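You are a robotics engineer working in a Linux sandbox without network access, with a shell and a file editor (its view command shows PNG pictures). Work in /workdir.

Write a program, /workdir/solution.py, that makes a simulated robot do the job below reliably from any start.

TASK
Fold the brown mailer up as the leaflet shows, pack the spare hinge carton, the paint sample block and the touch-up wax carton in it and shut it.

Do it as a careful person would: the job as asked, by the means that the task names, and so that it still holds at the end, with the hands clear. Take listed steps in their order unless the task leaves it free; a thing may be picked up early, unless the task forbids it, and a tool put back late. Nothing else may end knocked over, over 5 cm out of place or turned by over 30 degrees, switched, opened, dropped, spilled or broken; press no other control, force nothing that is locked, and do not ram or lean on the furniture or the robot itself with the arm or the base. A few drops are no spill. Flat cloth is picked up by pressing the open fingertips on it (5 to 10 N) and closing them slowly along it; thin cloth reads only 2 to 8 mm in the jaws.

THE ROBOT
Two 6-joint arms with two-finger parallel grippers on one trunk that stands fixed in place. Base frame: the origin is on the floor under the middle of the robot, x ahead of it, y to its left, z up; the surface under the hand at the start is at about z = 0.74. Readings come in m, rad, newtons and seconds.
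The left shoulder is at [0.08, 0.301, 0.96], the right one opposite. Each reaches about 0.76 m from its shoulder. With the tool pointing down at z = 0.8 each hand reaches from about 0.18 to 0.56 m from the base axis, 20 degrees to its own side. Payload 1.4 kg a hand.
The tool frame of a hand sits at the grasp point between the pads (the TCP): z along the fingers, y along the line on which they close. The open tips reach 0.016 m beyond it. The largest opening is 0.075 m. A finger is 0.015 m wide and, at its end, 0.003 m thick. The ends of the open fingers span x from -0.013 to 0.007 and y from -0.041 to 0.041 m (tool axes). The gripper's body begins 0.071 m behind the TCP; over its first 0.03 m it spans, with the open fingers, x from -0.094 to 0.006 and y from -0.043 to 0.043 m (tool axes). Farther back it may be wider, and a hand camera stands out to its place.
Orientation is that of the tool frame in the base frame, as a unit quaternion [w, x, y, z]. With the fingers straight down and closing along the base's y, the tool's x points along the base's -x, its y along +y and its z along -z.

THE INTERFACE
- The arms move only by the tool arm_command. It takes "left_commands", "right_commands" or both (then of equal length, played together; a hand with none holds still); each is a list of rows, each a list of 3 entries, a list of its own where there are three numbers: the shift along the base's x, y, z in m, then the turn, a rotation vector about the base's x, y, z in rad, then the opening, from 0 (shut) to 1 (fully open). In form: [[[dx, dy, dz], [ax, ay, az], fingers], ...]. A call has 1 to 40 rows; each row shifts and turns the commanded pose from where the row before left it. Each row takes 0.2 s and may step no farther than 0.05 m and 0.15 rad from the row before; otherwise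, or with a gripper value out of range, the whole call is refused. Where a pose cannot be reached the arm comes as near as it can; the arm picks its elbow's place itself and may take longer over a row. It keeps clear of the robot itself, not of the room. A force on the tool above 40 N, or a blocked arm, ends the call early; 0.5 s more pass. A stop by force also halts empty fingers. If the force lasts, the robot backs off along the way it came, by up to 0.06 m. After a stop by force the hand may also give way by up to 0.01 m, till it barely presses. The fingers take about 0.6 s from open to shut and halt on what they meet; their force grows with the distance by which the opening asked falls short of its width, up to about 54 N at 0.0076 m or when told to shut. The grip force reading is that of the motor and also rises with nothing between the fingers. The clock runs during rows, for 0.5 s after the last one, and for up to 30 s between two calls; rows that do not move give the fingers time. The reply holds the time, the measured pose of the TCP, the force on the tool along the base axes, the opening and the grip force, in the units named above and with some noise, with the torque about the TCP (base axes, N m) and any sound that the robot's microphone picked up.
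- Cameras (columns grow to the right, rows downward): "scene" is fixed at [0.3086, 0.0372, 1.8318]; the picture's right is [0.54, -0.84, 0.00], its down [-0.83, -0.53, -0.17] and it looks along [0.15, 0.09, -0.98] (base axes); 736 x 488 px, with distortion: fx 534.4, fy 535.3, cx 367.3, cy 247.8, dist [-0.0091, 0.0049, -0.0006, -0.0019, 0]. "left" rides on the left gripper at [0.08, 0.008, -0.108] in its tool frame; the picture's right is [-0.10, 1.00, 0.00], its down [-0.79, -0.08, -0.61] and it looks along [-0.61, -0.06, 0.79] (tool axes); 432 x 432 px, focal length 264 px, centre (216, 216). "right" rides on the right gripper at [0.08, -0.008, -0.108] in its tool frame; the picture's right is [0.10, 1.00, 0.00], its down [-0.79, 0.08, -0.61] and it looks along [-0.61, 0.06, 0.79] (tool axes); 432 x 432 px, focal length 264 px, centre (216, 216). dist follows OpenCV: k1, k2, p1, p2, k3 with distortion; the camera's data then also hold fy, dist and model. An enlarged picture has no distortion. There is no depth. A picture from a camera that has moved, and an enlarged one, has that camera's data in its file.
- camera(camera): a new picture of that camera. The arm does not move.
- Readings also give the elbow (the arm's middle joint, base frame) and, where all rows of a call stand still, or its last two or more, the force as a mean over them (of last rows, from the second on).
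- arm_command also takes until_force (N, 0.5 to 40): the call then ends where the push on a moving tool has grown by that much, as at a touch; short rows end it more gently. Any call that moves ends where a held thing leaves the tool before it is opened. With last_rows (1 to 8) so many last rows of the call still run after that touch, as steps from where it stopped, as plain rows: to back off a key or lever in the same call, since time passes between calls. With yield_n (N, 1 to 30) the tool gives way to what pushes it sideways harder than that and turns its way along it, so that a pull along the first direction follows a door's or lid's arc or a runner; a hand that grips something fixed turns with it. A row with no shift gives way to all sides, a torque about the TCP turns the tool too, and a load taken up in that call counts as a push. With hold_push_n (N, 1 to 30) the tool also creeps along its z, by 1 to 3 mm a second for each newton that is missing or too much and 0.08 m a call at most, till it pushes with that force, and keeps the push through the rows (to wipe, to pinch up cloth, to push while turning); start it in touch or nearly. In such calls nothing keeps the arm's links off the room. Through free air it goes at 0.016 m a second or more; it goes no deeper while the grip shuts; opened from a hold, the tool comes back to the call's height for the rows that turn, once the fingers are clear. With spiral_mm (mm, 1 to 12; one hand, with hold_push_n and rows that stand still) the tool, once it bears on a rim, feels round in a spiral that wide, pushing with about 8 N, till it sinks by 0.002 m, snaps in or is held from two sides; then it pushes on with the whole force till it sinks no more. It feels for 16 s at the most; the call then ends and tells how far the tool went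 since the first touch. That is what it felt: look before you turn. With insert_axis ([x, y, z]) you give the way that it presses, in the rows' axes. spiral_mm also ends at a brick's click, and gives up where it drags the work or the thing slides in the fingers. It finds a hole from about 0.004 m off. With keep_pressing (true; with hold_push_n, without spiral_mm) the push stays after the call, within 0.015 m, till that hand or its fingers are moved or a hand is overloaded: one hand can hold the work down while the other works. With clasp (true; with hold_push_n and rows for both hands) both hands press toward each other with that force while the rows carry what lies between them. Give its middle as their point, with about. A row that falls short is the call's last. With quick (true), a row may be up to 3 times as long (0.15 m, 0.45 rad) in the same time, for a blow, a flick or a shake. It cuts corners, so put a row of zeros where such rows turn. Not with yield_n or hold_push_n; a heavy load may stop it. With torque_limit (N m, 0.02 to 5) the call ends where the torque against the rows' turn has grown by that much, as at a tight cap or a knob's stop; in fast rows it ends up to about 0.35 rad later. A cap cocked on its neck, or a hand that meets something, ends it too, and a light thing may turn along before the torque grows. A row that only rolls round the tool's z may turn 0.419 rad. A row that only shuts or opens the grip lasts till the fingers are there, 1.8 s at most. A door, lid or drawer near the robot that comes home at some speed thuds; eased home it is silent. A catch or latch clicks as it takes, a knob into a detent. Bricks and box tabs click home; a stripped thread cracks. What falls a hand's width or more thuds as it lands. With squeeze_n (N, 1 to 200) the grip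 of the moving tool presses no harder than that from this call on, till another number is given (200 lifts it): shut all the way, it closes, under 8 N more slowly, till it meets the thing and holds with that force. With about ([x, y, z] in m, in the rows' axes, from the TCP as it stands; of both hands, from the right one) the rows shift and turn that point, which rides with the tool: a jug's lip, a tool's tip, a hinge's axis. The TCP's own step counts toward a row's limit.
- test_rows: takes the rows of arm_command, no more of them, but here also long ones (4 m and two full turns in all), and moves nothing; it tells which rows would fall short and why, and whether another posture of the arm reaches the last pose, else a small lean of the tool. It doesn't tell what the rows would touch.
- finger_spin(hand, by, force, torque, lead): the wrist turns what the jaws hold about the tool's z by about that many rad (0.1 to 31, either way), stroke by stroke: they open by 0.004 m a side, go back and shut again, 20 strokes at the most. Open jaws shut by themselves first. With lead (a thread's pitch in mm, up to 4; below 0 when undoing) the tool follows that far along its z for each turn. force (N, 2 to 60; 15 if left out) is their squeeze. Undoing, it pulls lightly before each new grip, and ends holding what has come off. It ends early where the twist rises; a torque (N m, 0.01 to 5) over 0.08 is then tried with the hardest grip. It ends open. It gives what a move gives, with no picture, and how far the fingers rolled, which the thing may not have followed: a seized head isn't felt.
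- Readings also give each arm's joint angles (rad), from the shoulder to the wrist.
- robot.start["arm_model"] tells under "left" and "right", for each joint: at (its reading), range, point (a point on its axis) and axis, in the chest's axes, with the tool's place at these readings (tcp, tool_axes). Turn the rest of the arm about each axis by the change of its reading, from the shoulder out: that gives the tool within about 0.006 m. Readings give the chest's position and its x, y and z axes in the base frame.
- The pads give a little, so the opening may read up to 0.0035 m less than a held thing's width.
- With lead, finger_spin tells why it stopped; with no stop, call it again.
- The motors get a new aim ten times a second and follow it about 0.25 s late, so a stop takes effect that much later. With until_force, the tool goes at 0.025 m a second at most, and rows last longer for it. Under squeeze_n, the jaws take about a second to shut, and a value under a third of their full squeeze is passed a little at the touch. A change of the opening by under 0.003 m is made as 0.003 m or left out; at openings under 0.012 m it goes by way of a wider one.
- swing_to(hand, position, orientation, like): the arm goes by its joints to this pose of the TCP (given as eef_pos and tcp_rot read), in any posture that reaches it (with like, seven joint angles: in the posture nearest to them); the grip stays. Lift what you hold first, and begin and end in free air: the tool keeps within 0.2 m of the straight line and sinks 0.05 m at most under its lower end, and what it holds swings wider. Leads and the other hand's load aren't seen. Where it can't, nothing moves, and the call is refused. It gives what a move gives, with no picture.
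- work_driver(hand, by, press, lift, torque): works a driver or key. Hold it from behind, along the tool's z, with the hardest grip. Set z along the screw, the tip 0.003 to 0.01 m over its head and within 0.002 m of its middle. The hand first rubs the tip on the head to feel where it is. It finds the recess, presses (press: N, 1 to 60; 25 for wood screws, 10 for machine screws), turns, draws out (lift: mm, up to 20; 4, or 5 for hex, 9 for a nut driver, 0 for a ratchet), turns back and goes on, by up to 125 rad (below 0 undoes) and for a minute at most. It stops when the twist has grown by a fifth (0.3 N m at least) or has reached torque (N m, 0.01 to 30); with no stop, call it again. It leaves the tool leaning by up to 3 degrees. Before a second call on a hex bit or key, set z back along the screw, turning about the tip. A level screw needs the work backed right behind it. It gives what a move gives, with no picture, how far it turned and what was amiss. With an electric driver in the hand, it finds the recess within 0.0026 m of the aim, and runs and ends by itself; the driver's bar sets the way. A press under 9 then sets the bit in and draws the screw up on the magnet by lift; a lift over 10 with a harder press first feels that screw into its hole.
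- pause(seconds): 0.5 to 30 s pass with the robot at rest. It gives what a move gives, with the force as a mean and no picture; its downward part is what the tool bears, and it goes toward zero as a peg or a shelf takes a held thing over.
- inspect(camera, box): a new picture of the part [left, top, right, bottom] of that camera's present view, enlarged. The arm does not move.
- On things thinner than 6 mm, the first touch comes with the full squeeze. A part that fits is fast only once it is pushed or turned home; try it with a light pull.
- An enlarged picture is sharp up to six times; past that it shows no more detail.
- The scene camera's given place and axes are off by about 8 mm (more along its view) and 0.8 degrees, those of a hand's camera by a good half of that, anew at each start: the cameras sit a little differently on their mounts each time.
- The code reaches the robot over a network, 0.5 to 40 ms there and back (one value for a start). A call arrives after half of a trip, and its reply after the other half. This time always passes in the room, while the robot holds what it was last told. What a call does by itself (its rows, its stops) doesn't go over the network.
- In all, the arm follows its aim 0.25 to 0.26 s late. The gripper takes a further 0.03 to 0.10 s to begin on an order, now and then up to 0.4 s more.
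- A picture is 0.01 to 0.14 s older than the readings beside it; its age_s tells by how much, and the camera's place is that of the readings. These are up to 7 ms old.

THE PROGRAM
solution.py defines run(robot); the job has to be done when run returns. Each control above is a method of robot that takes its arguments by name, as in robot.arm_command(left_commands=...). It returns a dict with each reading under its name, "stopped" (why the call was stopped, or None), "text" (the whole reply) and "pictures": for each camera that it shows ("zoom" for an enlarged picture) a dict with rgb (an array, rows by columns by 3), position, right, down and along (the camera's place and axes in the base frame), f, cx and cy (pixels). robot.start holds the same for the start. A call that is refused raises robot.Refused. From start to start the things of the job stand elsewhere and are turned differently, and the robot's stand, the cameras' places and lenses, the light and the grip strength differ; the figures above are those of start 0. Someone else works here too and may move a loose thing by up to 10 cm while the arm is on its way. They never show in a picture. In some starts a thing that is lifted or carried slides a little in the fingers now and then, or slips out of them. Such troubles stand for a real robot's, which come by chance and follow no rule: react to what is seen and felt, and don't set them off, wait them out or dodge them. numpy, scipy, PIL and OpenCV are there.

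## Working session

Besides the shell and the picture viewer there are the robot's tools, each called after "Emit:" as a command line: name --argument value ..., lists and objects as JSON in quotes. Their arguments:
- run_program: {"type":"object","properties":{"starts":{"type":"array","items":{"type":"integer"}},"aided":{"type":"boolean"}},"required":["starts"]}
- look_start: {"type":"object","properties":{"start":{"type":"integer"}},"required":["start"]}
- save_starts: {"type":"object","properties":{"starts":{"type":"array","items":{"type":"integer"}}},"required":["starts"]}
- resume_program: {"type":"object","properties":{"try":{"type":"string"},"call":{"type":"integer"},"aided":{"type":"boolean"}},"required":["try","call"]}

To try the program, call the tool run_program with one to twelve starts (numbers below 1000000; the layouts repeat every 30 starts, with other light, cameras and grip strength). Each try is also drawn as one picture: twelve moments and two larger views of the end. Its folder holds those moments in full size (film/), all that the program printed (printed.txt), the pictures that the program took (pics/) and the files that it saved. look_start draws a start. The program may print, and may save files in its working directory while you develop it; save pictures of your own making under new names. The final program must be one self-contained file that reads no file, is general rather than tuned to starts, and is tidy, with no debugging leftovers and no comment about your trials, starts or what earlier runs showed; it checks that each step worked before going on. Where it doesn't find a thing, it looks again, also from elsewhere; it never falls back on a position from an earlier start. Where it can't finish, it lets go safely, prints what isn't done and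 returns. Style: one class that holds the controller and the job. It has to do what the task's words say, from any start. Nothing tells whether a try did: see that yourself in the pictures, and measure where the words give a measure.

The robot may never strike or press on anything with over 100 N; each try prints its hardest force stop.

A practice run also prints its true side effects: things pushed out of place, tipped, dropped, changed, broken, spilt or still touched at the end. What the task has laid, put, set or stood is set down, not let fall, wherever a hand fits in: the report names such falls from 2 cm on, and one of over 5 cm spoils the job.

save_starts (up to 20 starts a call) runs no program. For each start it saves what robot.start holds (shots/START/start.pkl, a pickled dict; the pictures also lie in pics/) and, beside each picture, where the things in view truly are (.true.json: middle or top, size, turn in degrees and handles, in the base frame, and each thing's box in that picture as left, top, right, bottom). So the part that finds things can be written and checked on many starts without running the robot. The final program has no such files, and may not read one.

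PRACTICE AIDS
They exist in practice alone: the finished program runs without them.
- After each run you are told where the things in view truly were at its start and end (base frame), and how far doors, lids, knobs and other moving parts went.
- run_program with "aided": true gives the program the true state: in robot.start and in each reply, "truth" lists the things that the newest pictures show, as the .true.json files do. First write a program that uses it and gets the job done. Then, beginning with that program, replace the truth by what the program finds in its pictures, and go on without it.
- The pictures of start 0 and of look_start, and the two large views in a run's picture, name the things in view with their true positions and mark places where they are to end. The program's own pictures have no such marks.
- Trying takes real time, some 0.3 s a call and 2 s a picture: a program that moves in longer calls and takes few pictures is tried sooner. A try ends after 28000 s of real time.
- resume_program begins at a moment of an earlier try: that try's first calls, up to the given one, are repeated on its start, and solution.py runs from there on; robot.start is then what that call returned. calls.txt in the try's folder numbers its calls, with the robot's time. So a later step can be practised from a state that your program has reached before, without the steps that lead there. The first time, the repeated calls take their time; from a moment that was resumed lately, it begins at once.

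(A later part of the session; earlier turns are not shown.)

```bash
cd /workdir; cat src/goods.py src/walls.py src/sides.py
```

```text
    # ---- Handling the things to pack ----

    def seek_goods(self, name):
        """Looks all over the table for a thing: with the scene camera, then with the hands' cameras."""
        self.rest(*HANDS)
        whole = self.view('scene')
        for y in (0.35, -0.35, 0):
            found = self.spot_goods(whole, name, np.array([0.45, y]), 0.36)
            found = found and self.spot_goods(self.view('scene', found[0], 0.12), name, found[0], 0.03)
            if found:
                return found
        for h in HANDS[::-1] if name == WAX else HANDS:
            for x, y in ((0.27, 0.5), (0.38, 0.5), (0.48, 0.45), (0.5, 0.3), (0.38, 0.25), (0.28, 0.22)):
                p = x * X + y * outward(h) + (TABLE + 0.18) * Z
                self.swing(h, p, lean(X, 0, -X), 0)
                found = self.spot_goods(self.view(h), name, p, 0.22)
                if found:
                    return found
            self.rest(h)
        raise RuntimeError(f'the {name} is not found')

    def grasps(self, h, place, yaw, leans=(18,)):
        """The poses in which hand h can take a thing across its width, a little off its middle."""
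        shoulder = self.arms[h].points[0]
        for angle in leans:
            for x in sorted((heading(yaw), -heading(yaw)), key=lambda x: x @ (place - shoulder)):
                p, R = place + 0.015 * x + 0.006 * Z, lean(x, angle, x)
                if self.free_air(p, R, 0) and all(self.posture(h, p + z * Z, R, 0.03) is not None for z in (0, 0.09)):
                    yield p, R

    def pull(self, h, name):
        """Drags a thing that lies too near or too far to be grasped, with the fingertips on its top."""
        (place, yaw), rng = self.goods[name], np.random.default_rng(0)
        step = 0.07 * unit(0.42 * (X + outward(h)) + TABLE * Z - place)
        for angle in np.linspace(0, 50, 1500):
            R = lean(heading(rng.uniform(0, 360)), angle, heading(rng.uniform(0, 360)))
            p = place + rng.uniform(-0.025, 0.025) * heading(yaw) + GOODS[name][2] * Z
            if p[0] > 0.225 and self.free_air(p, R, 0.01) and all(
                    self.posture(h, p + d, R, 0.05) is not None for d in (0.06 * Z, 0, step, step + 0.06 * Z)):
                break
        else:
            raise RuntimeError(f'the {name} is out of reach')
        self.swing(h, p + 0.06 * Z, R, 0)
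        self.press(h, p, R, -3 * Z)
        self.move({h: [to(force=1.5 * unit(step) - 3 * Z, rows=2), to(p + step, force=1.5 * unit(step) - 3 * Z)]}, 0.01, wait=2)
        self.shift(h, 0.06 * Z)

    def pick(self, name, leans):
        """Grasps a thing where it is seen to lie. Returns the hand."""
        for _ in range(6):
            place, yaw = self.goods[name] = self.goods.get(name) or self.seek_goods(name)
            h = 'left' if place[1] > 0 else 'right'
            p, R = next(self.grasps(h, place, yaw, leans), (None, None))
            if p is None:
                return None
            self.swing(h, p + 0.09 * Z, R, OPEN)
            load = self.track(h, [to(rows=2)])
            seen = self.goods[name] = self.spot_goods(self.view(h), name, place, 0.12)
            if not seen or np.linalg.norm(seen[0] - place) > 0.012 or abs(wrap(seen[1] - yaw, 180)) > 8:
                continue
            Q = turn(Z, wrap(seen[1] - yaw, 180))
            p, R = seen[0] + Q @ (p - place), Q @ R
            load = self.track(h, [to(p + 0.035 * Z, R)], load, speed=0.02)
            self.move({h: [to(p, force=load), to(width=0, force=load, rows=6)]}, 0.012, wait=3, squeeze_n=8)
            if self.holds(h, name):
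                return h
            self.goods[name] = None
            self.move({h: [to(width=OPEN, rows=4), to(p + 0.09 * Z)]})
        raise RuntimeError(f'the {name} could not be grasped')

    def holds(self, h, name):
        return abs(self.width(h) - GOODS[name][1] + 0.001) < 0.005

    def parking(self, h, name):
        """Free places at the table's side, the best first, each with a yaw at which a thing can be grasped there."""
        taken = [found[0] for n, found in self.goods.items() if found and n != name]
        spots = []
        for x, y, skew in itertools.product(np.arange(0.28, 0.62, 0.03), (0.45, 0.48), (0, 25, -25, 50, -50)):
            place = x * X + y * outward(h) + TABLE * Z
            room = self.table.room[np.argmin(np.abs(self.table.y - place[1])), np.argmin(np.abs(self.table.x - x))]
            ray = place - self.arms[h].points[0]
            if room > 0.05 and all(np.linalg.norm(place - p) > 0.1 for p in taken):
                cost = abs(x - self.goods[name][0][0]) + abs(skew) / 300 - 10 * min(room, 0.08)
                spots.append((cost, place, math.degrees(math.atan2(ray[1], ray[0])) + skew))
        return (s[1:] for s in sorted(spots, key=lambda s: s[0])
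                if all(any(self.grasps(h, s[1] + slack * X, s[2])) for slack in (-0.02, 0.015)))

    def parked(self, name):
        """Whether a thing lies out of the mailer's way, where it can be grasped for packing."""
        place, yaw = self.goods[name] = self.goods.get(name) or self.seek_goods(name)
        return abs(place[1]) > 0.425 and any(self.grasps('left' if place[1] > 0 else 'right', place, yaw))

    def park(self, name):
        """Sets a thing aside."""
        h = self.pick(name, (18, 8, 28, 0, 36, -10))
        place, yaw = self.goods[name]
        if h:
            grip = self.arms[h].goal
            for (spot, spot_yaw), flip in itertools.product(self.parking(h, name), (0, 180)):
                angle = wrap(spot_yaw - yaw, 180)
                turns = [(k, turn(Z, k * (angle - flip * np.sign(angle)))) for k in np.linspace(0, 1, 9)]
                path = [to(place + k * (spot - place) + Q @ (grip.p - place) + 0.027 * Z, Q @ grip.R) for k, Q in turns]
                if self.reachable(h, path + [to(path[-1].p + 0.06 * Z, path[-1].R)]):
                    self.goods[name] = None
                    self.move({h: path}, 0.02)
                    self.set_down(h, name, path[-1].p - 0.027 * Z)
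                    self.shift(h, 0.085 * Z)
                    self.goods[name] = self.spot_goods(self.view(h), name, spot, 0.05)
                    return
            self.move({h: [to(width=OPEN, rows=4), to(grip.p + 0.09 * Z)]})
        self.pull('left' if place[1] > 0 else 'right', name)
        self.goods[name] = None

    def set_down(self, h, name, p):
        """Lowers the held thing till the fingertips are at p and lets go."""
        load = self.track(h, [to(p + 0.012 * Z)], speed=0.02)
        self.move({h: [to(p, force=load - Z), to(width=GOODS[name][1] + 0.009, force=load - Z, rows=4)]}, 0.008, wait=1)
    # ---- Raising the front and back walls; the lid lies to the left ----

    def slide_blank(self, x, y, yaw):
        """Slides the flat blank toward this pose under the tips of both hands, as far as they reach in one go."""
        outline = np.array([self.place(u / 1000, v / 1000, 0) for panel in PANELS.values() for u, v in panel[3]])
        centre, whole, plans = self.place(0, 0, 0), wrap(yaw - self.box[3]), []
        for limit, pair in itertools.product((70, 50, 30, 15), itertools.combinations(HOLDS, 2)):
            angle, poses = np.clip(whole, -limit, limit), []
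            for k in np.linspace(0, 1, 8):
                Q = turn(Z, k * angle)
                shift = centre + k * min(1, limit / 30) * ([x, y, TABLE] - centre) - Q @ centre
                shift[0] = min(shift[0], self.table.far - 0.012 - (outline @ Q[0]).max()) if k else 0
                poses.append((Q, shift))
            lines = np.array([[Q @ self.place(u, v, CARD) + shift for Q, shift in poses] for u, v in pair])
            lines = lines[np.argsort(-lines[:, 4, 1])]
            apart = (lines[0, :, 1] - lines[1, :, 1]).min()
            if lines[..., 0].min() > max(0.25, self.table.near + 0.01) and apart > 0.16:
                plans.append((-apart - abs(angle) / 150 - limit / 1e4, angle, poses[-1], lines))
        for _, angle, (Q, shift), lines in sorted(plans, key=lambda plan: plan[0]):
            axes = [stance(outward(h), 20, np.clip(150 * (line[:, 0].mean() - 0.36), 0, 30)) for h, line in zip(HANDS, lines)]
            if all(self.free_air(p, R, 0) and self.posture(h, p + z * Z, R, 0.05) is not None
                   for h, line, R in zip(HANDS, lines, axes) for p in line[::7] for z in (0, 0.07)):
                break
        else:
            raise RuntimeError('the flat mailer is out of reach')
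        paths = {}
        for h, line, R in zip(HANDS, lines, axes):
            self.swing(h, line[0] + 0.07 * Z, R, 0)
            paths[h] = [to(line[0], force=-2 * Z), to(force=-4 * Z, rows=2)]
            paths[h] += [to(b, force=3 * unit(b - a) - 4 * Z) for a, b in zip(line, line[1:])]
            paths[h] += [to(force=paths[h][-1].force, rows=3), to(rows=3), to(line[-1] + 0.07 * Z)]
        self.move(paths, 0.015)
        self.box[[0, 1, 3]] = *(Q @ centre + shift)[:2], wrap(self.box[3] + angle)
        self.doubt[[0, 1, 3]] = 0.012, 0.012, 6
        self.rest(*HANDS)

    def pry_lid(self):
        """Presses on the flap's edge, edge-on, and lifts it by friction, so that the lid stays off the table."""
        h, (_, V, _, P) = 'left', self.frame('left')
        self.swing('right', P(0, -0.02, 0.08), slant(-V, 35), 0)
        self.press('right', P(0, -0.02, CARD), slant(-V, 35), 2 * V - 18 * Z)
        x, length = near_side(V), 0.1767
        R = turn(np.cross(x, V), -12) @ turn(np.cross(x, Z), -15) @ lean(V, 12, x)
        hinge = P(-0.02, 0.1263, 0) - R @ [0.004, OPEN / 2 * np.sign(R[:, 1] @ V), 0]
        self.swing(h, hinge + (length + 0.018) * V + 0.05 * Z, R, OPEN)
        self.move({h: [to(hinge + (length + 0.016) * V), to(force=-3 * Z, rows=3)]}, 0.012, wait=3)
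        hinge[2] = self.tip(h)[2]
        edge = hinge + length * V
        self.move({h: [to(edge, force=-2.5 * Z - 3 * V, rows=4), to(force=-2.5 * Z - 9 * V, rows=4),
                       to(force=-2.5 * Z - 9 * V, rows=2), to(edge + 0.002 * Z, force=-9 * V, rows=2)]})
        path = []
        for angle in np.linspace(0, 40, 10)[1:]:
            r, t = polar(V, angle)
            path.append(to(hinge + 0.004 * Z + length * r, force=1.7 * min(1, angle / 18) * t - 9 * r))
        self.move({h: path}, 0.003, wait=1)
        self.move({h: [to(rows=4), to(path[-1].p + 0.02 * V), to(path[-1].p + 0.076 * V + 0.01 * Z)]}, 0.02)
        self.expect('lid', 8, 5)

    def slip_under(self, h, edge, d, depth):
        """Slides the fingertips along the table under a raised edge that faces d."""
        self.move({h: to(edge + 0.02 * d + 0.04 * Z, slant(d, 55), 0)}, 0.04, 0.14)
        self.move({h: [to(edge + 0.02 * d + CARD * Z), to(force=-2 * Z, rows=2),
                       to(edge - depth * d + CARD * Z, force=-2 * Z - 1.5 * d)]}, 0.01, wait=1)

    def sweep(self, h, hinge, d, path, torque, push=0, speed=0.012):
        """Turns a panel with the fingertips behind it, along a path of (angle, radius, the hand's lean)."""
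        points = []
        for a, b in zip(path, path[1:]):
            for angle, radius, tilt in np.linspace(a, b, int(abs(b[0] - a[0]) // 12) + 3)[1:]:
                r, t = polar(d, angle)
                force = torque / radius * min(1, angle / 18)
                rub = push + 0.8 * force * (b[1] < a[1] - 0.01)
                points.append(to(hinge + radius * r - 0.004 * t, slant(d, tilt), 0, force * t - rub * r))
        self.move({h: points}, speed, wait=2)

    def bend_back(self):
        """Gets under the lid and gives the back wall a first bend. The right hand holds the base."""
        h, (_, V, _, P) = 'left', self.frame('left')
        self.slip_under(h, P(0, 0.303, 0), V, 0.013)
        self.sweep(h, P(0, 0.0615, CARD / 2), V, [(2, 0.228, 55), (22, 0.225, 76), (22, 0.13, 78)], 0.15)
        self.sweep(h, P(0, 0.0615, CARD / 2), V, [(22, 0.13, 78), (46, 0.13, 72)], 0.33)
        self.move({h: [to(P(0, 0.22, 0.055), slant(V, 76)), to(P(0, 0.33, 0.05)), to(P(0, 0.33, 0.15), slant(V, 15))]}, 0.03)
        self.shift('right', 0.05 * Z, -0.16 * V, speed=0.03)
        self.expect('back', 20, 6)

    def fold_walls(self):
        """Overfolds the front and back walls so that they spring back to upright."""
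        (_, V, _, P), u = self.frame('left'), -0.035
        front, back = P(u, -0.0615, CARD / 2), P(u, 0.0615, CARD / 2)
        self.move({'left': to(P(0, 0.13, 0.14), slant(V, 15), 0)}, 0.03)
        self.press('left', P(0, 0.1, CARD), slant(V, 15), -5 * Z, 0.05)
        self.slip_under('right', P(u, -0.126, 0), -V, 0.013)
        self.shift('left', 0.04 * Z)
        self.press('left', P(u, 0.005, CARD), slant(V, 28), -22 * Z)
        self.sweep('right', front, -V, [(5, 0.052, 55), (45, 0.052, 55)], 0.33, 2, 0.008)
        self.sweep('right', front, -V, [(45, 0.052, 55), (90, 0.05, 55), (120, 0.05, 60)], 0.33, 0, 0.008)
        self.sweep('right', front, -V, [(120, 0.05, 60), (143, 0.05, 65)], 0.45, 0, 0.008)
        self.move({'right': to(force=3 * V - 12 * Z, rows=3)})
        self.shift('left', 0.04 * Z)
        self.move({'left': [to(P(0, 0.13, 0.14)), to(P(0, 0.33, 0.15)), to(P(0, 0.33, 0.05), slant(V, 76))]}, 0.03)
        self.sweep('left', back, V, [(10, 0.26, 76), (22, 0.13, 78)], 0.1)
        self.sweep('left', back, V, [(22, 0.13, 78), (38, 0.12, 78), (65, 0.11, 72), (75, 0.048, 68)], 0.3)
        self.sweep('left', back, V, [(75, 0.048, 68), (115, 0.05, 55)], 0.33)
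        self.sweep('left', back, V, [(115, 0.05, 55), (143, 0.052, 45)], 0.4, 0, 0.008)
        self.move({'left': to(force=-16 * Z - 5 * V, rows=6), 'right': to(R=slant(-V, 55), force=-20 * Z + 6 * V)}, wait=5)
        self.pause(10)
        paths = {}
        for h, hinge, d, radius, tilt in (('left', back, V, 0.05, 45), ('right', front, -V, 0.05, 55)):
            paths[h] = []
            for angle, tilt in np.linspace((138, tilt), (76, 60), 7):
                r, t = polar(d, angle)
                paths[h].append(to(hinge + radius * r - 0.004 * t, slant(d, tilt), 0, 6 * max(0, (angle - 85) / 55) * t, 3))
            paths[h].append(to(hinge + radius * Z + 0.06 * d, rows=4))
        self.move(paths, wait=2)
        for name in ('front', 'back'):
            self.expect(name, 84, 6)
        self.expect('lid', 2, 6)
        for name in NAMES:
            if 'ear' in name:
                self.expect(name, -8, 6)
        self.doubt[[0, 1, 3]] = 0.008, 0.008, 3

    def carry(self, x, y, yaw):
        """Takes the mailer by its front wall and slides it toward this pose, turning it by 55 degrees at most."""
        h, (U, V, _, P) = 'right', self.frame('right')
        angle, start = np.clip(wrap(yaw - self.box[3]), -55, 55), P(0, 0, 0)
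        p, R = P(0.045, -0.066, 0.042), lean(-V, 6, U if self.box[3] < -35 else -U)
        self.swing(h, p + 0.07 * Z, R, OPEN / 2)
        self.move({h: [to(p), to(width=0, rows=6)]}, 0.015, squeeze_n=15)
        self.move({h: [to(start + k * ([x, y, TABLE] - start) + turn(Z, k * angle) @ (p - start), turn(Z, k * angle) @ R)
                       for k in np.linspace(0, 1, 7)[1:]]}, 0.015, 0.08, wait=2)
        self.move({h: [to(width=OPEN / 2, rows=4), to(self.arms[h].goal.p + 0.07 * Z)]}, 0.02)
        self.box[[0, 1, 3]] = x, y, self.box[3] + angle
        self.doubt[[0, 1, 3]] = 0.008, 0.008, 4
    # ---- Folding the ears and the side walls; the lid lies farthest away ----

    def hold_base(self, h, force=15):
        """Holds the mailer down with the fingertips inside it."""
        U, V, s, P = self.frame(h)
        p = P(s * 0.03, -0.012, CARD)
        self.swing(h, p - 0.036 * V + 0.1 * Z, stance(s * U, 9, 20), 0)
        load = self.track(h, [to(p + 0.025 * Z - 0.009 * V), to(p + 0.006 * Z - 0.002 * V, rows=3)], level=True, speed=0.02)
        self.move({h: [to(p, force=load - 3 * Z, rows=2), to(force=load - force * Z, rows=3)]})

    def leave_base(self, h):
        V = self.frame(h)[1]
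        self.shift(h, 0.025 * Z - 0.009 * V, 0.075 * Z - 0.027 * V, speed=0.02)
        self.stand_by(h)

    def stand_by(self, h):
        """Takes a hand up beside the mailer."""
        U, _, s, P = self.frame(h)
        self.move({h: to(P(s * 0.26, -0.07, 0.15), stance(s * U, 10, 10))}, 0.04, 0.14)

    def fold_ear(self, h, wall):
        """Overfolds the ear of the front or back wall on the side of hand h. The other hand holds the base."""
        U, V, s, P = self.frame(h)
        name, back = f'{wall} ear{SIDE[h]}', wall == 'back'
        d, inward = s * U, -V if back else V

        def behind(angle, force, gap=0.0):
            r, t = cos(angle) * d + sin(angle) * inward, cos(angle) * inward - sin(angle) * d
            if back:
                R = stance(d, np.interp(angle, [0, 75, 110, 170], [45, 40, 38, 10]), np.interp(angle, [0, 45, 90, 120], [0, 15, 38, 52]),
                           s * np.interp(angle, [0, 60, 110, 140], [20, 38, 38, 20]))
            else:
                R = stance(d, np.interp(angle, [0, 75, 110, 150], [35, 40, 40, 36]), np.interp(angle, [0, 45, 110, 160], [28, 25, 2, -10]),
                           s * np.interp(angle, [0, 45, 90, 150], [72, 65, 42, 58]))
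            hinge = P(s * 0.1, 0, 0.022) - np.interp(angle, [90, 170], [0.0635, 0.066]) * inward
            radius = np.interp(angle, [100, 150], [0.036, 0.042])
            return to(hinge + radius * r - (CARD / 2 + gap) * t - corner(R, t), R, 0, force * t)

        first = min(self.fold(name), 70)
        start, last = behind(first, 0, 0.02), 146 if back else 175
        self.move({h: [to(start.p + 0.06 * d + 0.08 * Z, start.R, 0), to(start.p + 0.05 * d + 0.01 * Z), start]}, 0.03, 0.14)
        angles = np.linspace(first, last, round((last - first) / 13.5) + 1)
        self.track(h, [behind(a, 2 * min(1, (a - first) / 25)) for a in angles], limit=4, gain=0.5)
        if back:
            self.pause(10)
        self.move({h: [behind(145, 1.8), behind(130, 1.2), behind(110, 0.6), behind(90, 0), behind(80, 0, 0.008)]}, 0.008, wait=1)
        p = self.arms[h].goal.p
        self.move({h: [to(p + 0.04 * d + 0.01 * Z), to(p + 0.06 * d + 0.08 * Z - 0.03 * V)]}, 0.03)
        self.expect(name, 88, 7)
        self.expect(wall, 78, 6)

    def lift_side(self, h):
        """Tips the mailer by its front wall, so that hand h gets under the flat side flap."""
        U, V, s, P = self.frame(h)
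        o, u = other(h), -s * 0.04
        self.swing(o, P(u, -0.071, 0.112), lean(-V, 6, -s * U), 0.045)
        self.move({o: [to(P(u, -0.071, 0.042)), to(width=0, rows=6)]}, 0.015, squeeze_n=15)
        self.move({o: [to(P(u, -0.0615, 0.042)), to(P(u, -0.058, 0.075))]}, 0.01, wait=2)
        self.slip_under(h, P(s * 0.2377, -0.02, 0), s * U, 0.02)
        self.move({o: [to(P(u, -0.0615, 0.046)), to(P(u, -0.0615, 0.042), force=-4 * Z, rows=4)]}, 0.015, wait=1)
        self.move({o: [to(width=OPEN / 2, rows=4), to(P(u, -0.071, 0.112))]}, 0.015)

    def roll_side(self, h):
        """Raises the outer wall with the inner finger and rolls the top and the inner wall over the ears."""
        U, _, s, P = self.frame(h)
        d, foot, top = s * U, P(s * 0.1032, -0.005, CARD / 2), P(s * 0.1015, -0.005, 0.067)

        def behind(hinge, angle, radius, tilt, back, force, width, push=0.0):
            (r, t), R = polar(d, angle), stance(d, tilt, back)
            return to(hinge + radius * r - 0.004 * t + width / 2 * R[:, 1] * np.sign(R[:, 1] @ d), R, width, force * t - push * r)

        def astride(u, z, width, tilt, force):
            R = stance(d, tilt, 20)
            return to(P(s * u, -0.005, z) - width / 2 * R[:, 1] * np.sign(R[:, 1] @ d), R, width, force)

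        self.move({h: [behind(foot, a, 0.112, 55 - a / 6, a / 6, 2 * min(1, a / 18), 0.05 * np.clip((a - 15) / 45, 0, 1))
                       for a in range(6, 61, 6)]}, 0.012, wait=1)
        self.move({h: [behind(foot, a, 0.112, 45, 10, 2, 0.05, (a - 60) / 30) for a in (70, 80, 90)]}, 0.012, wait=1)
        self.move({h: [behind(top, 90 + a, 0.044, 45 - a / 5, 10 + a / 7, 2 + a / 30, min(0.07, 0.05 + 0.0004 * a))
                       for a in range(10, 71, 10)]}, 0.008, wait=2)
        self.move({h: [astride(0.12, 0.045, 0.066, 26, -3 * d - 3 * Z), astride(0.112, 0.045, 0.054, 15, -3 * d - 4 * Z),
                       astride(0.105, 0.045, 0.042, 5, -2 * d - 5 * Z)]}, 0.005, 0.06, wait=2)
        self.move({h: astride(0.105, 0.035, 0.037, 0, -2 * d - 6 * Z)}, 0.003, wait=2)

    def lock_side(self, h):
        """Pinches the double wall flat and slides the grip down it, so that the tabs drop into their slots."""
        U, _, s, P = self.frame(h)
        d = s * U

        def astride(z, width, tilt, force=0, rows=3):
            R = stance(d, tilt, 20)
            p = P(s * (0.105 - (0.066 - z) * sin(tilt) / cos(tilt)), -0.005, z)
            return to(p - width / 2 * R[:, 1] * np.sign(R[:, 1] @ d), R, width, -force * Z, rows)

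        self.move({h: [astride(0.025, 0.038, -8, 3, 5), astride(0.018, 0.036, -14, 2, 5)]}, wait=1, squeeze_n=200)
        self.move({h: [astride(0.018, 0.028, -12), astride(0.018, 0.02, -8), astride(0.018, 0.014, -4),
                       to(astride(0.018, 0.01, 0).p, stance(d, 0, 20), 0, rows=4)]}, wait=3)
        for force in (8, 14, 22):
            self.move({h: to(force=-force * Z, rows=4)}, wait=2, squeeze_n=5)
        self.move({h: [to(width=0.03, force=-8 * Z, rows=3), to(rows=3), to(P(s * 0.1, -0.03, 0.1))]}, 0.02, squeeze_n=200)

    def seat_side(self, h):
        """Presses the double wall's top home with the flank of the fingers."""
        U, _, s, P = self.frame(h)
        R = stance(s * U, 55, 22)
        p = P(s * 0.097, -0.012, 0.076) + 0.018 * R[:, 2]
        self.move({h: to(p + 0.022 * Z, R, 0)})
        self.track(h, [to(p + 0.012 * Z), to(p + 0.006 * Z)], level=True)
        self.move({h: [to(p, force=-8 * Z, rows=4), to(force=-20 * Z, rows=4)]}, wait=2, behind=0.018)
        self.move({h: [to(rows=4), to(p + 0.032 * Z)]}, 0.015, behind=0.018)
        self.stand_by(h)
        for name in ('outer', 'top', 'inner'):
            self.expect(name + SIDE[h], 90, 5)
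```

```bash
cd /workdir; cat dev/dev.py dev/n3.py dev/ed.py dev/lg.py dev/dry2.py; cat src/calib.py
```

```text
import pickle,glob,sys,traceback,copy
np.set_printoptions(precision=3,suppress=True,linewidth=200)
TN={'front':'front wall','back':'back wall','lid':'lid','flap':'tuck flap'}
for _s,_w in(('-','left'),('+','right')):
    for _a,_b in(('front ear','front ear'),('back ear','back ear'),('wing','lid wing'),('outer','outer wall'),('top','wall top'),('inner','inner wall')): TN[_a+_s]=_w+' '+_b
AB={n:{'front':'FW','back':'BW','lid':'L','flap':'TF'}.get(n) or ''.join(w[0] for w in n[:-1].split()).upper()+n[-1] for n in NAMES[1:]}
def mm(x): return np.round(1000*np.asarray(x)).astype(int)
class Proxy:
    def __init__(s,robot): s.r=robot; s.start=robot.start; s.Refused=robot.Refused; s.n=0; s.T={}; s.seen=set(); s.take(robot.start)
    def take(s,r):
        s.seen=set()
        for t in r.get('truth') or []: n=t['name'].replace('brown mailer ',''); s.T[n]=t; s.seen.add(n)
        return r
    def __getattr__(s,k):
        def f(**kw): s.n+=1; return s.take(getattr(s.r,k)(**kw))
        return f
class Dev(Packer):
    def __init__(s,robot):
        robot=Proxy(robot); s.f=open('log.txt','w',buffering=1); s.data=[]
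        if 'arm_model' in robot.start and robot.start['time']<1: super().__init__(robot); return
        key=(robot.start['time'],robot.start['left_joint angles'])
        best=min(((abs(k[0]-key[0])+np.abs(np.subtract(k[1],key[1])).sum(),-int(f.split('/')[-2][:3]),f,k) for f in glob.glob('/workdir/runs/*/keys.pkl') for k in pickle.load(open(f,'rb'))))
        d=pickle.load(open(best[2].replace('keys.pkl','snap%.1f.pkl'%best[3][0]),'rb')); robot.n,T=d.pop('proxy'); robot.T={**T,**robot.T}
        s.__dict__.update(d); s.robot=robot; s.cut_pieces(); s.note('resumed',best[2],best[0])
    def note(s,*a): print('#%d'%s.robot.n,*a,file=s.f)
    def snap(s,name):
        s.pause(0.5); key=(s.reading['time'],tuple(s.reading['left_joint angles']))
        d={k:v for k,v in s.__dict__.items() if k not in('robot','f','data','keys')}; d['proxy']=(s.robot.n,s.robot.T)
        d['reading']={k:v for k,v in s.reading.items() if k!='pictures'}
        pickle.dump(d,open('snap%.1f.pkl'%key[0],'wb')); s.keys=getattr(s,'keys',[])+[key]; pickle.dump(s.keys,open('keys.pkl','wb')); s.note('SNAP',name,s.angles())
    def true_box(s):
        T=s.robot.T; m=T['brown mailer']
        return np.array([*m['centre'][:2],0,m['yaw'],0,0]+[T.get(TN[n],{'now':0})['now'] for n in NAMES[1:]],float)
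    def angles(s,only=None):
        T=s.robot.T
        if 'brown mailer' not in T: return ''
        m=T['brown mailer']
        return ' '.join('%s=%.0f'%(AB[n],T[TN[n]]['now'])+('' if TN[n] in s.robot.seen else '?') for n in NAMES[1:] if TN[n] in T and abs(T[TN[n]]['now'])>1)+' @%d,%d/%.0f'%(*mm(m['centre'][:2]),m['yaw'])+(' t%d'%m['tilt'] if m['tilt'] else '')
    def move(s,paths,*a,**k):
        try: super().move(paths,*a,**k)
        finally:
            fr=sys._getframe(1); names=[]
            while fr and len(names)<3:
                if fr.f_code.co_name not in('<lambda>','ensure','attempt','main','run'): names.append(fr.f_code.co_name)
                fr=fr.f_back
                if fr and fr.f_code.co_name=='main': break
            s.note('  ','<'.join(names),*[f"{h[0]} e{mm(s.tip(h)-s.arms[h].goal.p)} F{np.round(s.arms[h].goal.force).astype(int)} w{1000*s.width(h):.0f}" for h in paths],s.reading.get('heard',''),s.angles())
def run(robot):
    d=Dev(robot)
    try: main(d)
    except Exception as e: d.note(traceback.format_exc()[-900:]); print('FAILED',repr(e)[:200])
    pickle.dump(d.data,open('data.pkl','wb'))
def _view(s,camera,target=None,radius=None):
    v=Packer.view(s,camera,target,radius); v.n=s.robot.n; v.camera=camera; return v
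def mapped(s):
    t=s.true_box(); c0,c1,da=s.gauge; t[:3]=c1+turn(Z,da)@(t[:3]-c0); t[3]=wrap(t[3]+da); return t
def mapped_goods(s,n):
    T=s.robot.T[n]; c0,c1,da=s.gauge; p=c1+turn(Z,da)@(np.r_[T['centre'][:2],0]-c0); return p+TABLE*Z,T['yaw']+da
def set_gauge(s):
    t=s.true_box(); s.gauge=(t[:3].copy(),s.box[:3].copy(),wrap(s.box[3]-t[3]))
def true_look(s,*cams):
    views=[s.view('scene',s.place(0,0.03,0.04),0.28)]+[s.view(h) for h in HANDS]
    t=s.mapped(); s.data.append(dict(n=s.robot.n,views=[{k:getattr(v,k) for k in('n','camera','eye','axes','f','centre')} for v in views],box=s.box.copy(),doubt=s.doubt.copy(),true=t.copy(),tilt=s.robot.T['brown mailer']['tilt'],where=sys._getframe(1).f_code.co_name))
    s.note('LOOK',mm(t[:2]-s.box[:2]),round(wrap(t[3]-s.box[3]),1),s.angles()); s.box=t; s.doubt[:]=0
Dev.view=_view; Dev.mapped=mapped; Dev.mapped_goods=mapped_goods; Dev.set_gauge=set_gauge; Dev.true_look=true_look
def start_up(d):
    for h in HANDS: d.anchor(h)
    d.rest(*HANDS); d.survey(); d.calibrate(); d.set_gauge(); d.note('gauge',d.gauge,d.table.near,d.table.far); d.snap('calibrated')
def park_all(d):
    for n in GOODS: d.goods[n]=d.seek_goods(n)
    for n in sorted(GOODS,key=lambda n:-abs(d.goods[n][0][1])):
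        for _ in range(4):
            if d.parked(n): break
            d.park(n)
        T=d.mapped_goods(n); x=d.goods[n]; d.note('PARKED',n,mm(T[0][:2]),round(T[1]),x and (mm(x[0][:2]-T[0][:2]),round(wrap(x[1]-T[1],180))))
    d.rest(*HANDS); d.look()
def to_A(d):
    x=max(d.table.near+0.11,min(0.43,d.table.far-0.255))
    for _ in range(10):
        if np.linalg.norm(d.box[:2]-[x,-0.07])<0.015 and abs(wrap(d.box[3]))<5: break
        d.slide_blank(x,-0.07,0); d.look()
def to_B(d):
    x=max(0.405,d.table.near+0.075)
    d.rest('left'); d.carry(x,-0.02,-90); d.look(); d.carry(x,0,-90); d.rest('right'); d.look()
def ears(d):
    for h in('right','left'):
        d.hold_base(other(h)); d.fold_ear(h,'back'); d.fold_ear(h,'front'); d.stand_by(h); d.leave_base(other(h)); d.look()
def side(d,h):
    d.lift_side(h); d.hold_base(other(h),18); d.roll_side(h); d.leave_base(other(h)); d.lock_side(h); d.look(); d.seat_side(h); d.look()
def main(d):
    Dev.look=Dev.true_look
    start_up(d); park_all(d); d.snap('parked'); to_A(d); d.snap('A')
    d.pry_lid(); d.look(); d.bend_back(); d.look(); d.snap('bent'); d.fold_walls(); d.look(); d.snap('walls'); print(d.angles())
    to_B(d); d.snap('B'); ears(d); d.snap('ears'); print(d.angles())
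    side(d,'right'); d.snap('side1'); print(d.angles()); side(d,'left'); d.snap('side2'); print(d.angles())
def sub(f,*pairs):
    f='/workdir/'+f if '/' in f else f'/workdir/src/{f}.py'; s=open(f).read()
    for a,b in zip(pairs[::2],pairs[1::2]):
        assert a in s,(f,a); s=s.replace(a,b)
    open(f,'w').write(s)
def method(f,text):
    """replaces or appends the methods in text"""
    import re
    f=f'/workdir/src/{f}.py'; s=open(f).read()
    split=lambda t:re.split(r'(?m)^(?<!@staticmethod\n)(?=    (?:def |@staticmethod|@property))',t.replace('@property\n','@property~'))
    name=lambda m:(re.search(r'def (\w+)',m) or [0,0])[1]
    old=split(s)
    for m in split(text.strip('\n')+'\n'):
        if not name(m): continue
        i=next((i for i,o in enumerate(old) if name(o)==name(m)),None)
        if i is None: old.append(m)
        else: old[i]=m
    open(f,'w').write('\n'.join(o.rstrip('\n')+'\n' for o in old if o.strip()).replace('@property~','@property\n'))
def drop(f,*names):
    import re
    f=f'/workdir/src/{f}.py'; s=open(f).read()
    old=re.split(r'(?m)^(?<!@staticmethod\n)(?=    (?:def |@staticmethod|@property))',s.replace('@property\n','@property~'))
    open(f,'w').write('\n'.join(o.rstrip('\n')+'\n' for o in old if o.strip() and (re.search(r'def (\w+)',o) or [0,0])[1] not in names).replace('@property~','@property\n'))
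"""lg.py RUN_START from-regex [to-regex] [skip-regex]: compact log, only changed angles"""
import sys,re
r,s=sys.argv[1].split('_'); L=open('/workdir/runs/%03d_start%s/log.txt'%(int(r),s)).read().splitlines()
a=sys.argv+['']*4; on=False; last={}
print('==',sys.argv[1])
for l in L:
    if not l.startswith('#'): continue
    if not on and re.search(a[2],l): on=True
    m=re.search(r' ((?:[A-Z]+[+-]?=-?\d+\?? )*)@(\S+)( t\d+)?$',l); ch=''
    if m:
        cur={k:v.rstrip('?') for k,v in(x.split('=') for x in m[1].split())}; cur['@']=m[2]+(m[3] or '')
        for k in last:
            if k not in cur: cur[k]='0'
        if on and re.search(a[4] or 'swing<|rest<|rest ',l): continue
        ch=' '.join((k+'='+v).replace('@=','@') for k,v in cur.items() if last.get(k,'0')!=v and(k=='@' or abs(int(v)-int(last.get(k,0)))>1 or not on))
        last={k:(v if k=='@' or not on or abs(int(v)-int(last.get(k,0)))>1 else last.get(k,'0')) for k,v in cur.items()}; l=l[:m.start()]
    if on:
        print(re.sub(r'\s+',' ',re.sub(r'<\S+','',l).replace('[ ','[').replace('F[0 0 0]','').replace(' w0',''))[:150].replace('[ ','['),ch)
        if a[3] and re.search(a[3],l): break
"""dry2.py start[,start..] : runs solution.py's main on a kinematic fake robot; vision replaced by expectations"""
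import sys,pickle,json,numpy as np,os,traceback
sys.path.insert(0,'/workdir'); sys.path.insert(0,'/workdir/dev'); os.makedirs('/tmp/dry',exist_ok=True); os.chdir('/tmp/dry')
import solution as S
from scipy.spatial.transform import Rotation as Rot
class Fake:
    Refused=KeyError
    def __init__(s,st):
        s.start=pickle.load(open(f'/workdir/shots/{st}/start.pkl','rb'))
        s.start['truth']=json.load(open(f'/workdir/shots/{st}/pics/000_scene.true.json'))['things']
        s.r={k:v for k,v in s.start.items() if k not in('truth','pictures')}; s.rows=0
    def arm_command(s,**kw):
        s.r=dict(s.r)
        for h in S.HANDS:
            if h+'_commands' in kw:
                assert 0<len(kw[h+'_commands'])<=40; s.rows+=len(kw[h+'_commands'])
                a=s.d.arms[h]; q=np.zeros(7); q[S.JOINTS]=a.q-a.offset-s.d.bend(h,a.q); a.pull=q[S.JOINTS]; s.r[h+'_joint angles']=list(q); s.r[h+'_gripper_width']=a.goal.width
                s.r[h+'_eef_pos']=list(a.sent[0]); s.r[h+'_tcp_rot']=list(np.roll(Rot.from_matrix(a.sent[1]).as_quat(),1))
        return s.r
    def camera(s,camera): return dict(pictures={camera:s.start['pictures'][camera]})
    def inspect(s,camera,box): return dict(pictures={'zoom':s.start['pictures'][camera]})
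    def pause(s,seconds): return s.r
    def swing_to(s,**k): return s.r
def make(st):
    f=Fake(st); f.d=d=S.Dev(f); return d
def fake_vision(d):
    D=S.Dev; T=d.robot.T
    for n,xy in((S.HINGE,(.45,.4)),(S.PAINT,(.33,.45)),(S.WAX,(.35,-.4))): T.setdefault(n,dict(centre=[*xy,0],yaw=0))
    def cal(s): s.box=s.true_box()
    def spot(s,view,name,around,span,floor=0): return (np.array(around,float),s.yaw0[name]) if span==0.05 else s.now[name]
    d.now={n:(np.r_[T[n]['centre'][:2],S.TABLE],T[n]['yaw']) for n in S.GOODS}
    def setd(s,h,name,p):
        g=s.arms[h].goal; x=S.unit(g.R[:,0]*[1,1,0]); s.now[name]=((p-0.015*x)*[1,1,0]+S.TABLE*S.Z,np.degrees(np.arctan2(x[1],x[0]))); S.Packer.set_down(s,h,name,p)
    def pull(s,h,name):
        S.Packer.pull(s,h,name); p,y=s.now[name]; s.now[name]=(p+0.07*S.unit(0.42*(S.X+S.outward(h))+S.TABLE*S.Z-p),y); print('[pull %s %.2f %.2f %d]'%(name[:5],*p[:2],y),end=' ')
    sb=S.Packer.slide_blank; D.slide_blank=lambda s,*a:(print('/',end=''),sb(s,*a)); D.calibrate=cal; D.true_look=D.look=lambda s,*a,**k:None; D.snap=lambda s,n:None; D.holds=lambda s,h,n:True
    D.spot_goods=lambda s,v,n,*a,**k:s.now[n]; D.seek_goods=lambda s,n:(s.rest(*S.HANDS),s.now[n])[1]; D.set_down=setd; D.pull=pull; D.angles=lambda s:''
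    d.survey(); t=d.table; t.near=min(t.near,0.35); t.far=t.near+0.48; t.room=np.minimum(0.53-np.abs(t.y)[:,None],np.minimum(t.x-t.near,t.far-t.x)); d.survey=lambda:None; D.view=lambda s,*a:None
if __name__=='__main__':
    V=S.Dev.view
    for st in (range(30) if sys.argv[1]=='all' else map(int,sys.argv[1].split(','))):
        S.Dev.view=V; d=make(st); fake_vision(d); print(st,end=': ')
        import io,contextlib
        try:
            S.print=lambda *a,**k:None; S.main(d); print('ok',d.robot.r.rows//5,'s',[d.parked(n) for n in S.GOODS].count(False) or '')
        except Exception as e: print(repr(e)[:70],'<'.join(f.name for f in traceback.extract_tb(e.__traceback__)[:1:-1]),'%.2f %.2f'%(d.table.near,d.table.far))
    # ---- Calibrating arms and cameras on the flat blank ----

    def true_eye(self, camera, read, bent, eye, axes, errors):
        """Where a camera truly is, and how that changes with the errors.

        These are 6 of its joints and 6 of its mount for each camera, then 3 of the stand and 3 of the blank's place."""
        k = 12 * CAMERAS.index(camera)
        eye, axes = eye + axes @ errors[k + 6:k + 9], axes @ spin(errors[k + 9:k + 12])
        J = np.zeros((6, len(errors)))
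        if camera in HANDS:
            p0, R0 = self.forward(camera, read, np.zeros(3))[:2]
            p, R, points, joints = self.forward(camera, bent + errors[k:k + 6], errors[-6:-3])
            eye, axes = p + R @ R0.T @ (eye - p0), R @ R0.T @ axes
            J[:, k:k + 6] = np.r_[np.cross(joints, eye - points).T, joints.T]
            J[:, -6:-3] = np.array([[*np.cross(a, eye - 0.92 * Z), *a] for a in (X, Y)] + [[*Z, 0, 0, 0]]).T
        J[:3, k + 6:k + 9] = J[3:, k + 9:k + 12] = axes
        return eye, axes, J

    def eye_on_blank(self, given, errors, box):
        """The same, as seen from the blank."""
        eye, axes, J = self.true_eye(*given, errors)
        J[:2, -3:-1] = -np.eye(2)
        J[:, -1] = -np.r_[np.cross(Z, eye - box[:3]), Z]
        return eye, axes, J

    def solve_errors(self, shots):
        """The errors and the blank's place that agree best with all shots. Returns their covariance."""
        spread = np.array(([0.03] * 6 + [0.004] * 3 + [0.008] * 3) * 2 + [0.01] * 9 + [0.015] * 3 + [0.008, 0.025, 0.004, 1, 1, 1])
        for _ in range(5):
            H, g, R = np.diag(spread ** -2.0), -self.errors / spread ** 2, turn(Z, self.box[3])
            for given, seen_eye, seen_axes, weight in shots:
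                eye, axes, J = self.eye_on_blank(given, self.errors, self.box)
                miss = np.r_[self.box[:3] + R @ seen_eye - eye, rotvec(R @ seen_axes @ axes.T)]
                weight = weight / (1 + miss @ weight @ miss / 25)
                H, g = H + J.T @ weight @ J, g + J.T @ weight @ miss
            step = np.linalg.solve(H, g)
            self.errors[:-3] += step[:-3]
            self.box[[0, 1, 3]] += step[-3:] * [1, 1, math.degrees(1)]
        return np.linalg.inv(H)

    def shoot_blank(self, view, covariance, seek):
        """Where a picture was taken from, in the blank's frame, and how sure that is; None if it shows too little."""
        J = self.eye_on_blank(view.given, self.errors, self.box)[2]
        spread = np.linalg.cholesky(1.5 * J @ covariance @ J.T + np.diag([0.003] * 3 + [0.01] * 3) ** 2)
        fit = self.fit([view], self.box, np.zeros((len(self.box), 6)), [spread])
        if seek:
            sought = self.seek_blank(view, self.place(0, 0, CARD), 0.07, self.box[3] + np.arange(-12, 13, 1.5), spread)
            fit = max(fit, sought, key=lambda f: f.score)
        if fit.score < 45:
            return None
        inverse, R = np.linalg.inv(spread), turn(Z, fit.box[3])
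        weight = inverse.T @ (fit.stiffness - np.eye(6)) @ inverse
        weight = np.linalg.solve(np.eye(6) + weight @ np.diag([0.0005] * 3 + [0.002] * 3) ** 2, weight)
        return view.given, R.T @ (fit.views[0].eye - fit.box[:3]), R.T @ fit.views[0].axes, weight

    def viewpoints(self, h, count):
        """Varied postures from which the hand's camera sees the blank, the highest first."""
        rng, found = np.random.default_rng(0), []
        for _ in range(1500):
            R = lean(heading(rng.uniform(0, 360)), rng.uniform(0, 60), heading(rng.uniform(0, 360)))
            sight = R @ unit([-0.33, 0, 1])
            p = self.place(*rng.uniform(-0.07, 0.07, 2) + [0, 0.04], 0) - rng.uniform(0.22, 0.36) * sight - R @ [0.08, 0, -0.124]
            if sight[2] < -0.55 and self.free_air(p, R, 0.06) and (p - 0.25 * R[:, 2]) @ outward(h) > -0.05 and len(found) < 6 * count:
                q = self.posture(h, p, R, 0.15)
                found += [] if q is None else [(p[2] - sight[2] / 5, q)]
        rest = [q for _, q in sorted(found, key=lambda f: f[0])]
        chosen = rest[-1:]
        while rest and len(chosen) < count:
            chosen.append(max(rest, key=lambda q: min(np.linalg.norm(q - c) for c in chosen)))
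        for i in range(1, len(chosen)):
            chosen[i:] = sorted(chosen[i:], key=lambda q: np.abs(q - chosen[i - 1]).max())
        return chosen

    def find_blank(self):
        """Looks for the flat blank anywhere on the table; returns the scene camera's shot of it."""
        for x, y, span in ((0.45, 0, 0.28), (0.45, 0.15, 0.17), (0.45, -0.15, 0.17)):
            centre = np.array([x, y, TABLE + CARD])
            view = self.view('scene', centre, span + 0.15)
            spread = np.diag([0.004, 0.004, 0.015, 0.002, 0.002, 0.015])
            spread[:, 3:5] += 0.015 * np.array([np.r_[np.cross(a, view.eye - centre), a] for a in (X, Y)]).T
            fit = self.seek_blank(view, centre, span, np.arange(0, 360, 2.0), spread)
            if fit.score > 25:
                self.box = fit.box
                shot = self.shoot_blank(self.view('scene', self.place(0, 0.07, 0), 0.28), np.eye(len(self.errors)) * 1e-4, True)
                if shot:
                    return shot
        raise RuntimeError('the flat mailer is not found')

    def calibrate(self):
        """Finds the errors of both arms and all cameras. The blank has to lie still for it, which is checked."""
        shots = [self.find_blank()]
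        covariance = self.solve_errors(shots)
        for h in HANDS:
            taken = 0
            for q in self.viewpoints(h, 16):
                path = self.joint_path(h, q, 0)
                if taken and not all(self.free_air(w.p, w.R, 0.04) for w in path):
                    self.swing(h, [0.4, 0.25 * outward(h)[1], TABLE + 0.19], lean(X, 0, -X))
                    path = self.joint_path(h, q, 0)
                try:
                    self.move({h: path}, 0.04, 0.14, wait=3)
                except RuntimeError:
                    self.anchor(h)
                    continue
                shot = self.shoot_blank(self.view(h), covariance, taken < 2)
                if shot:
                    taken += 1
                    shots.append(shot)
                    covariance = self.solve_errors(shots)
            self.rest(h)
            if taken < 8:
                raise RuntimeError(f'the {h} camera saw too little of the mailer')
        shot = self.shoot_blank(self.view('scene', self.place(0, 0.07, 0), 0.28), covariance, False)
        if shot is None or np.linalg.norm(shot[1] - shots[0][1]) > 0.02:
            raise RuntimeError('the mailer has moved')
        self.stand = self.errors[-6:-3].copy()
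        for k, h in enumerate(HANDS):
            self.arms[h].offset = self.errors[12 * k:12 * k + 6].copy()
            self.anchor(h)
```

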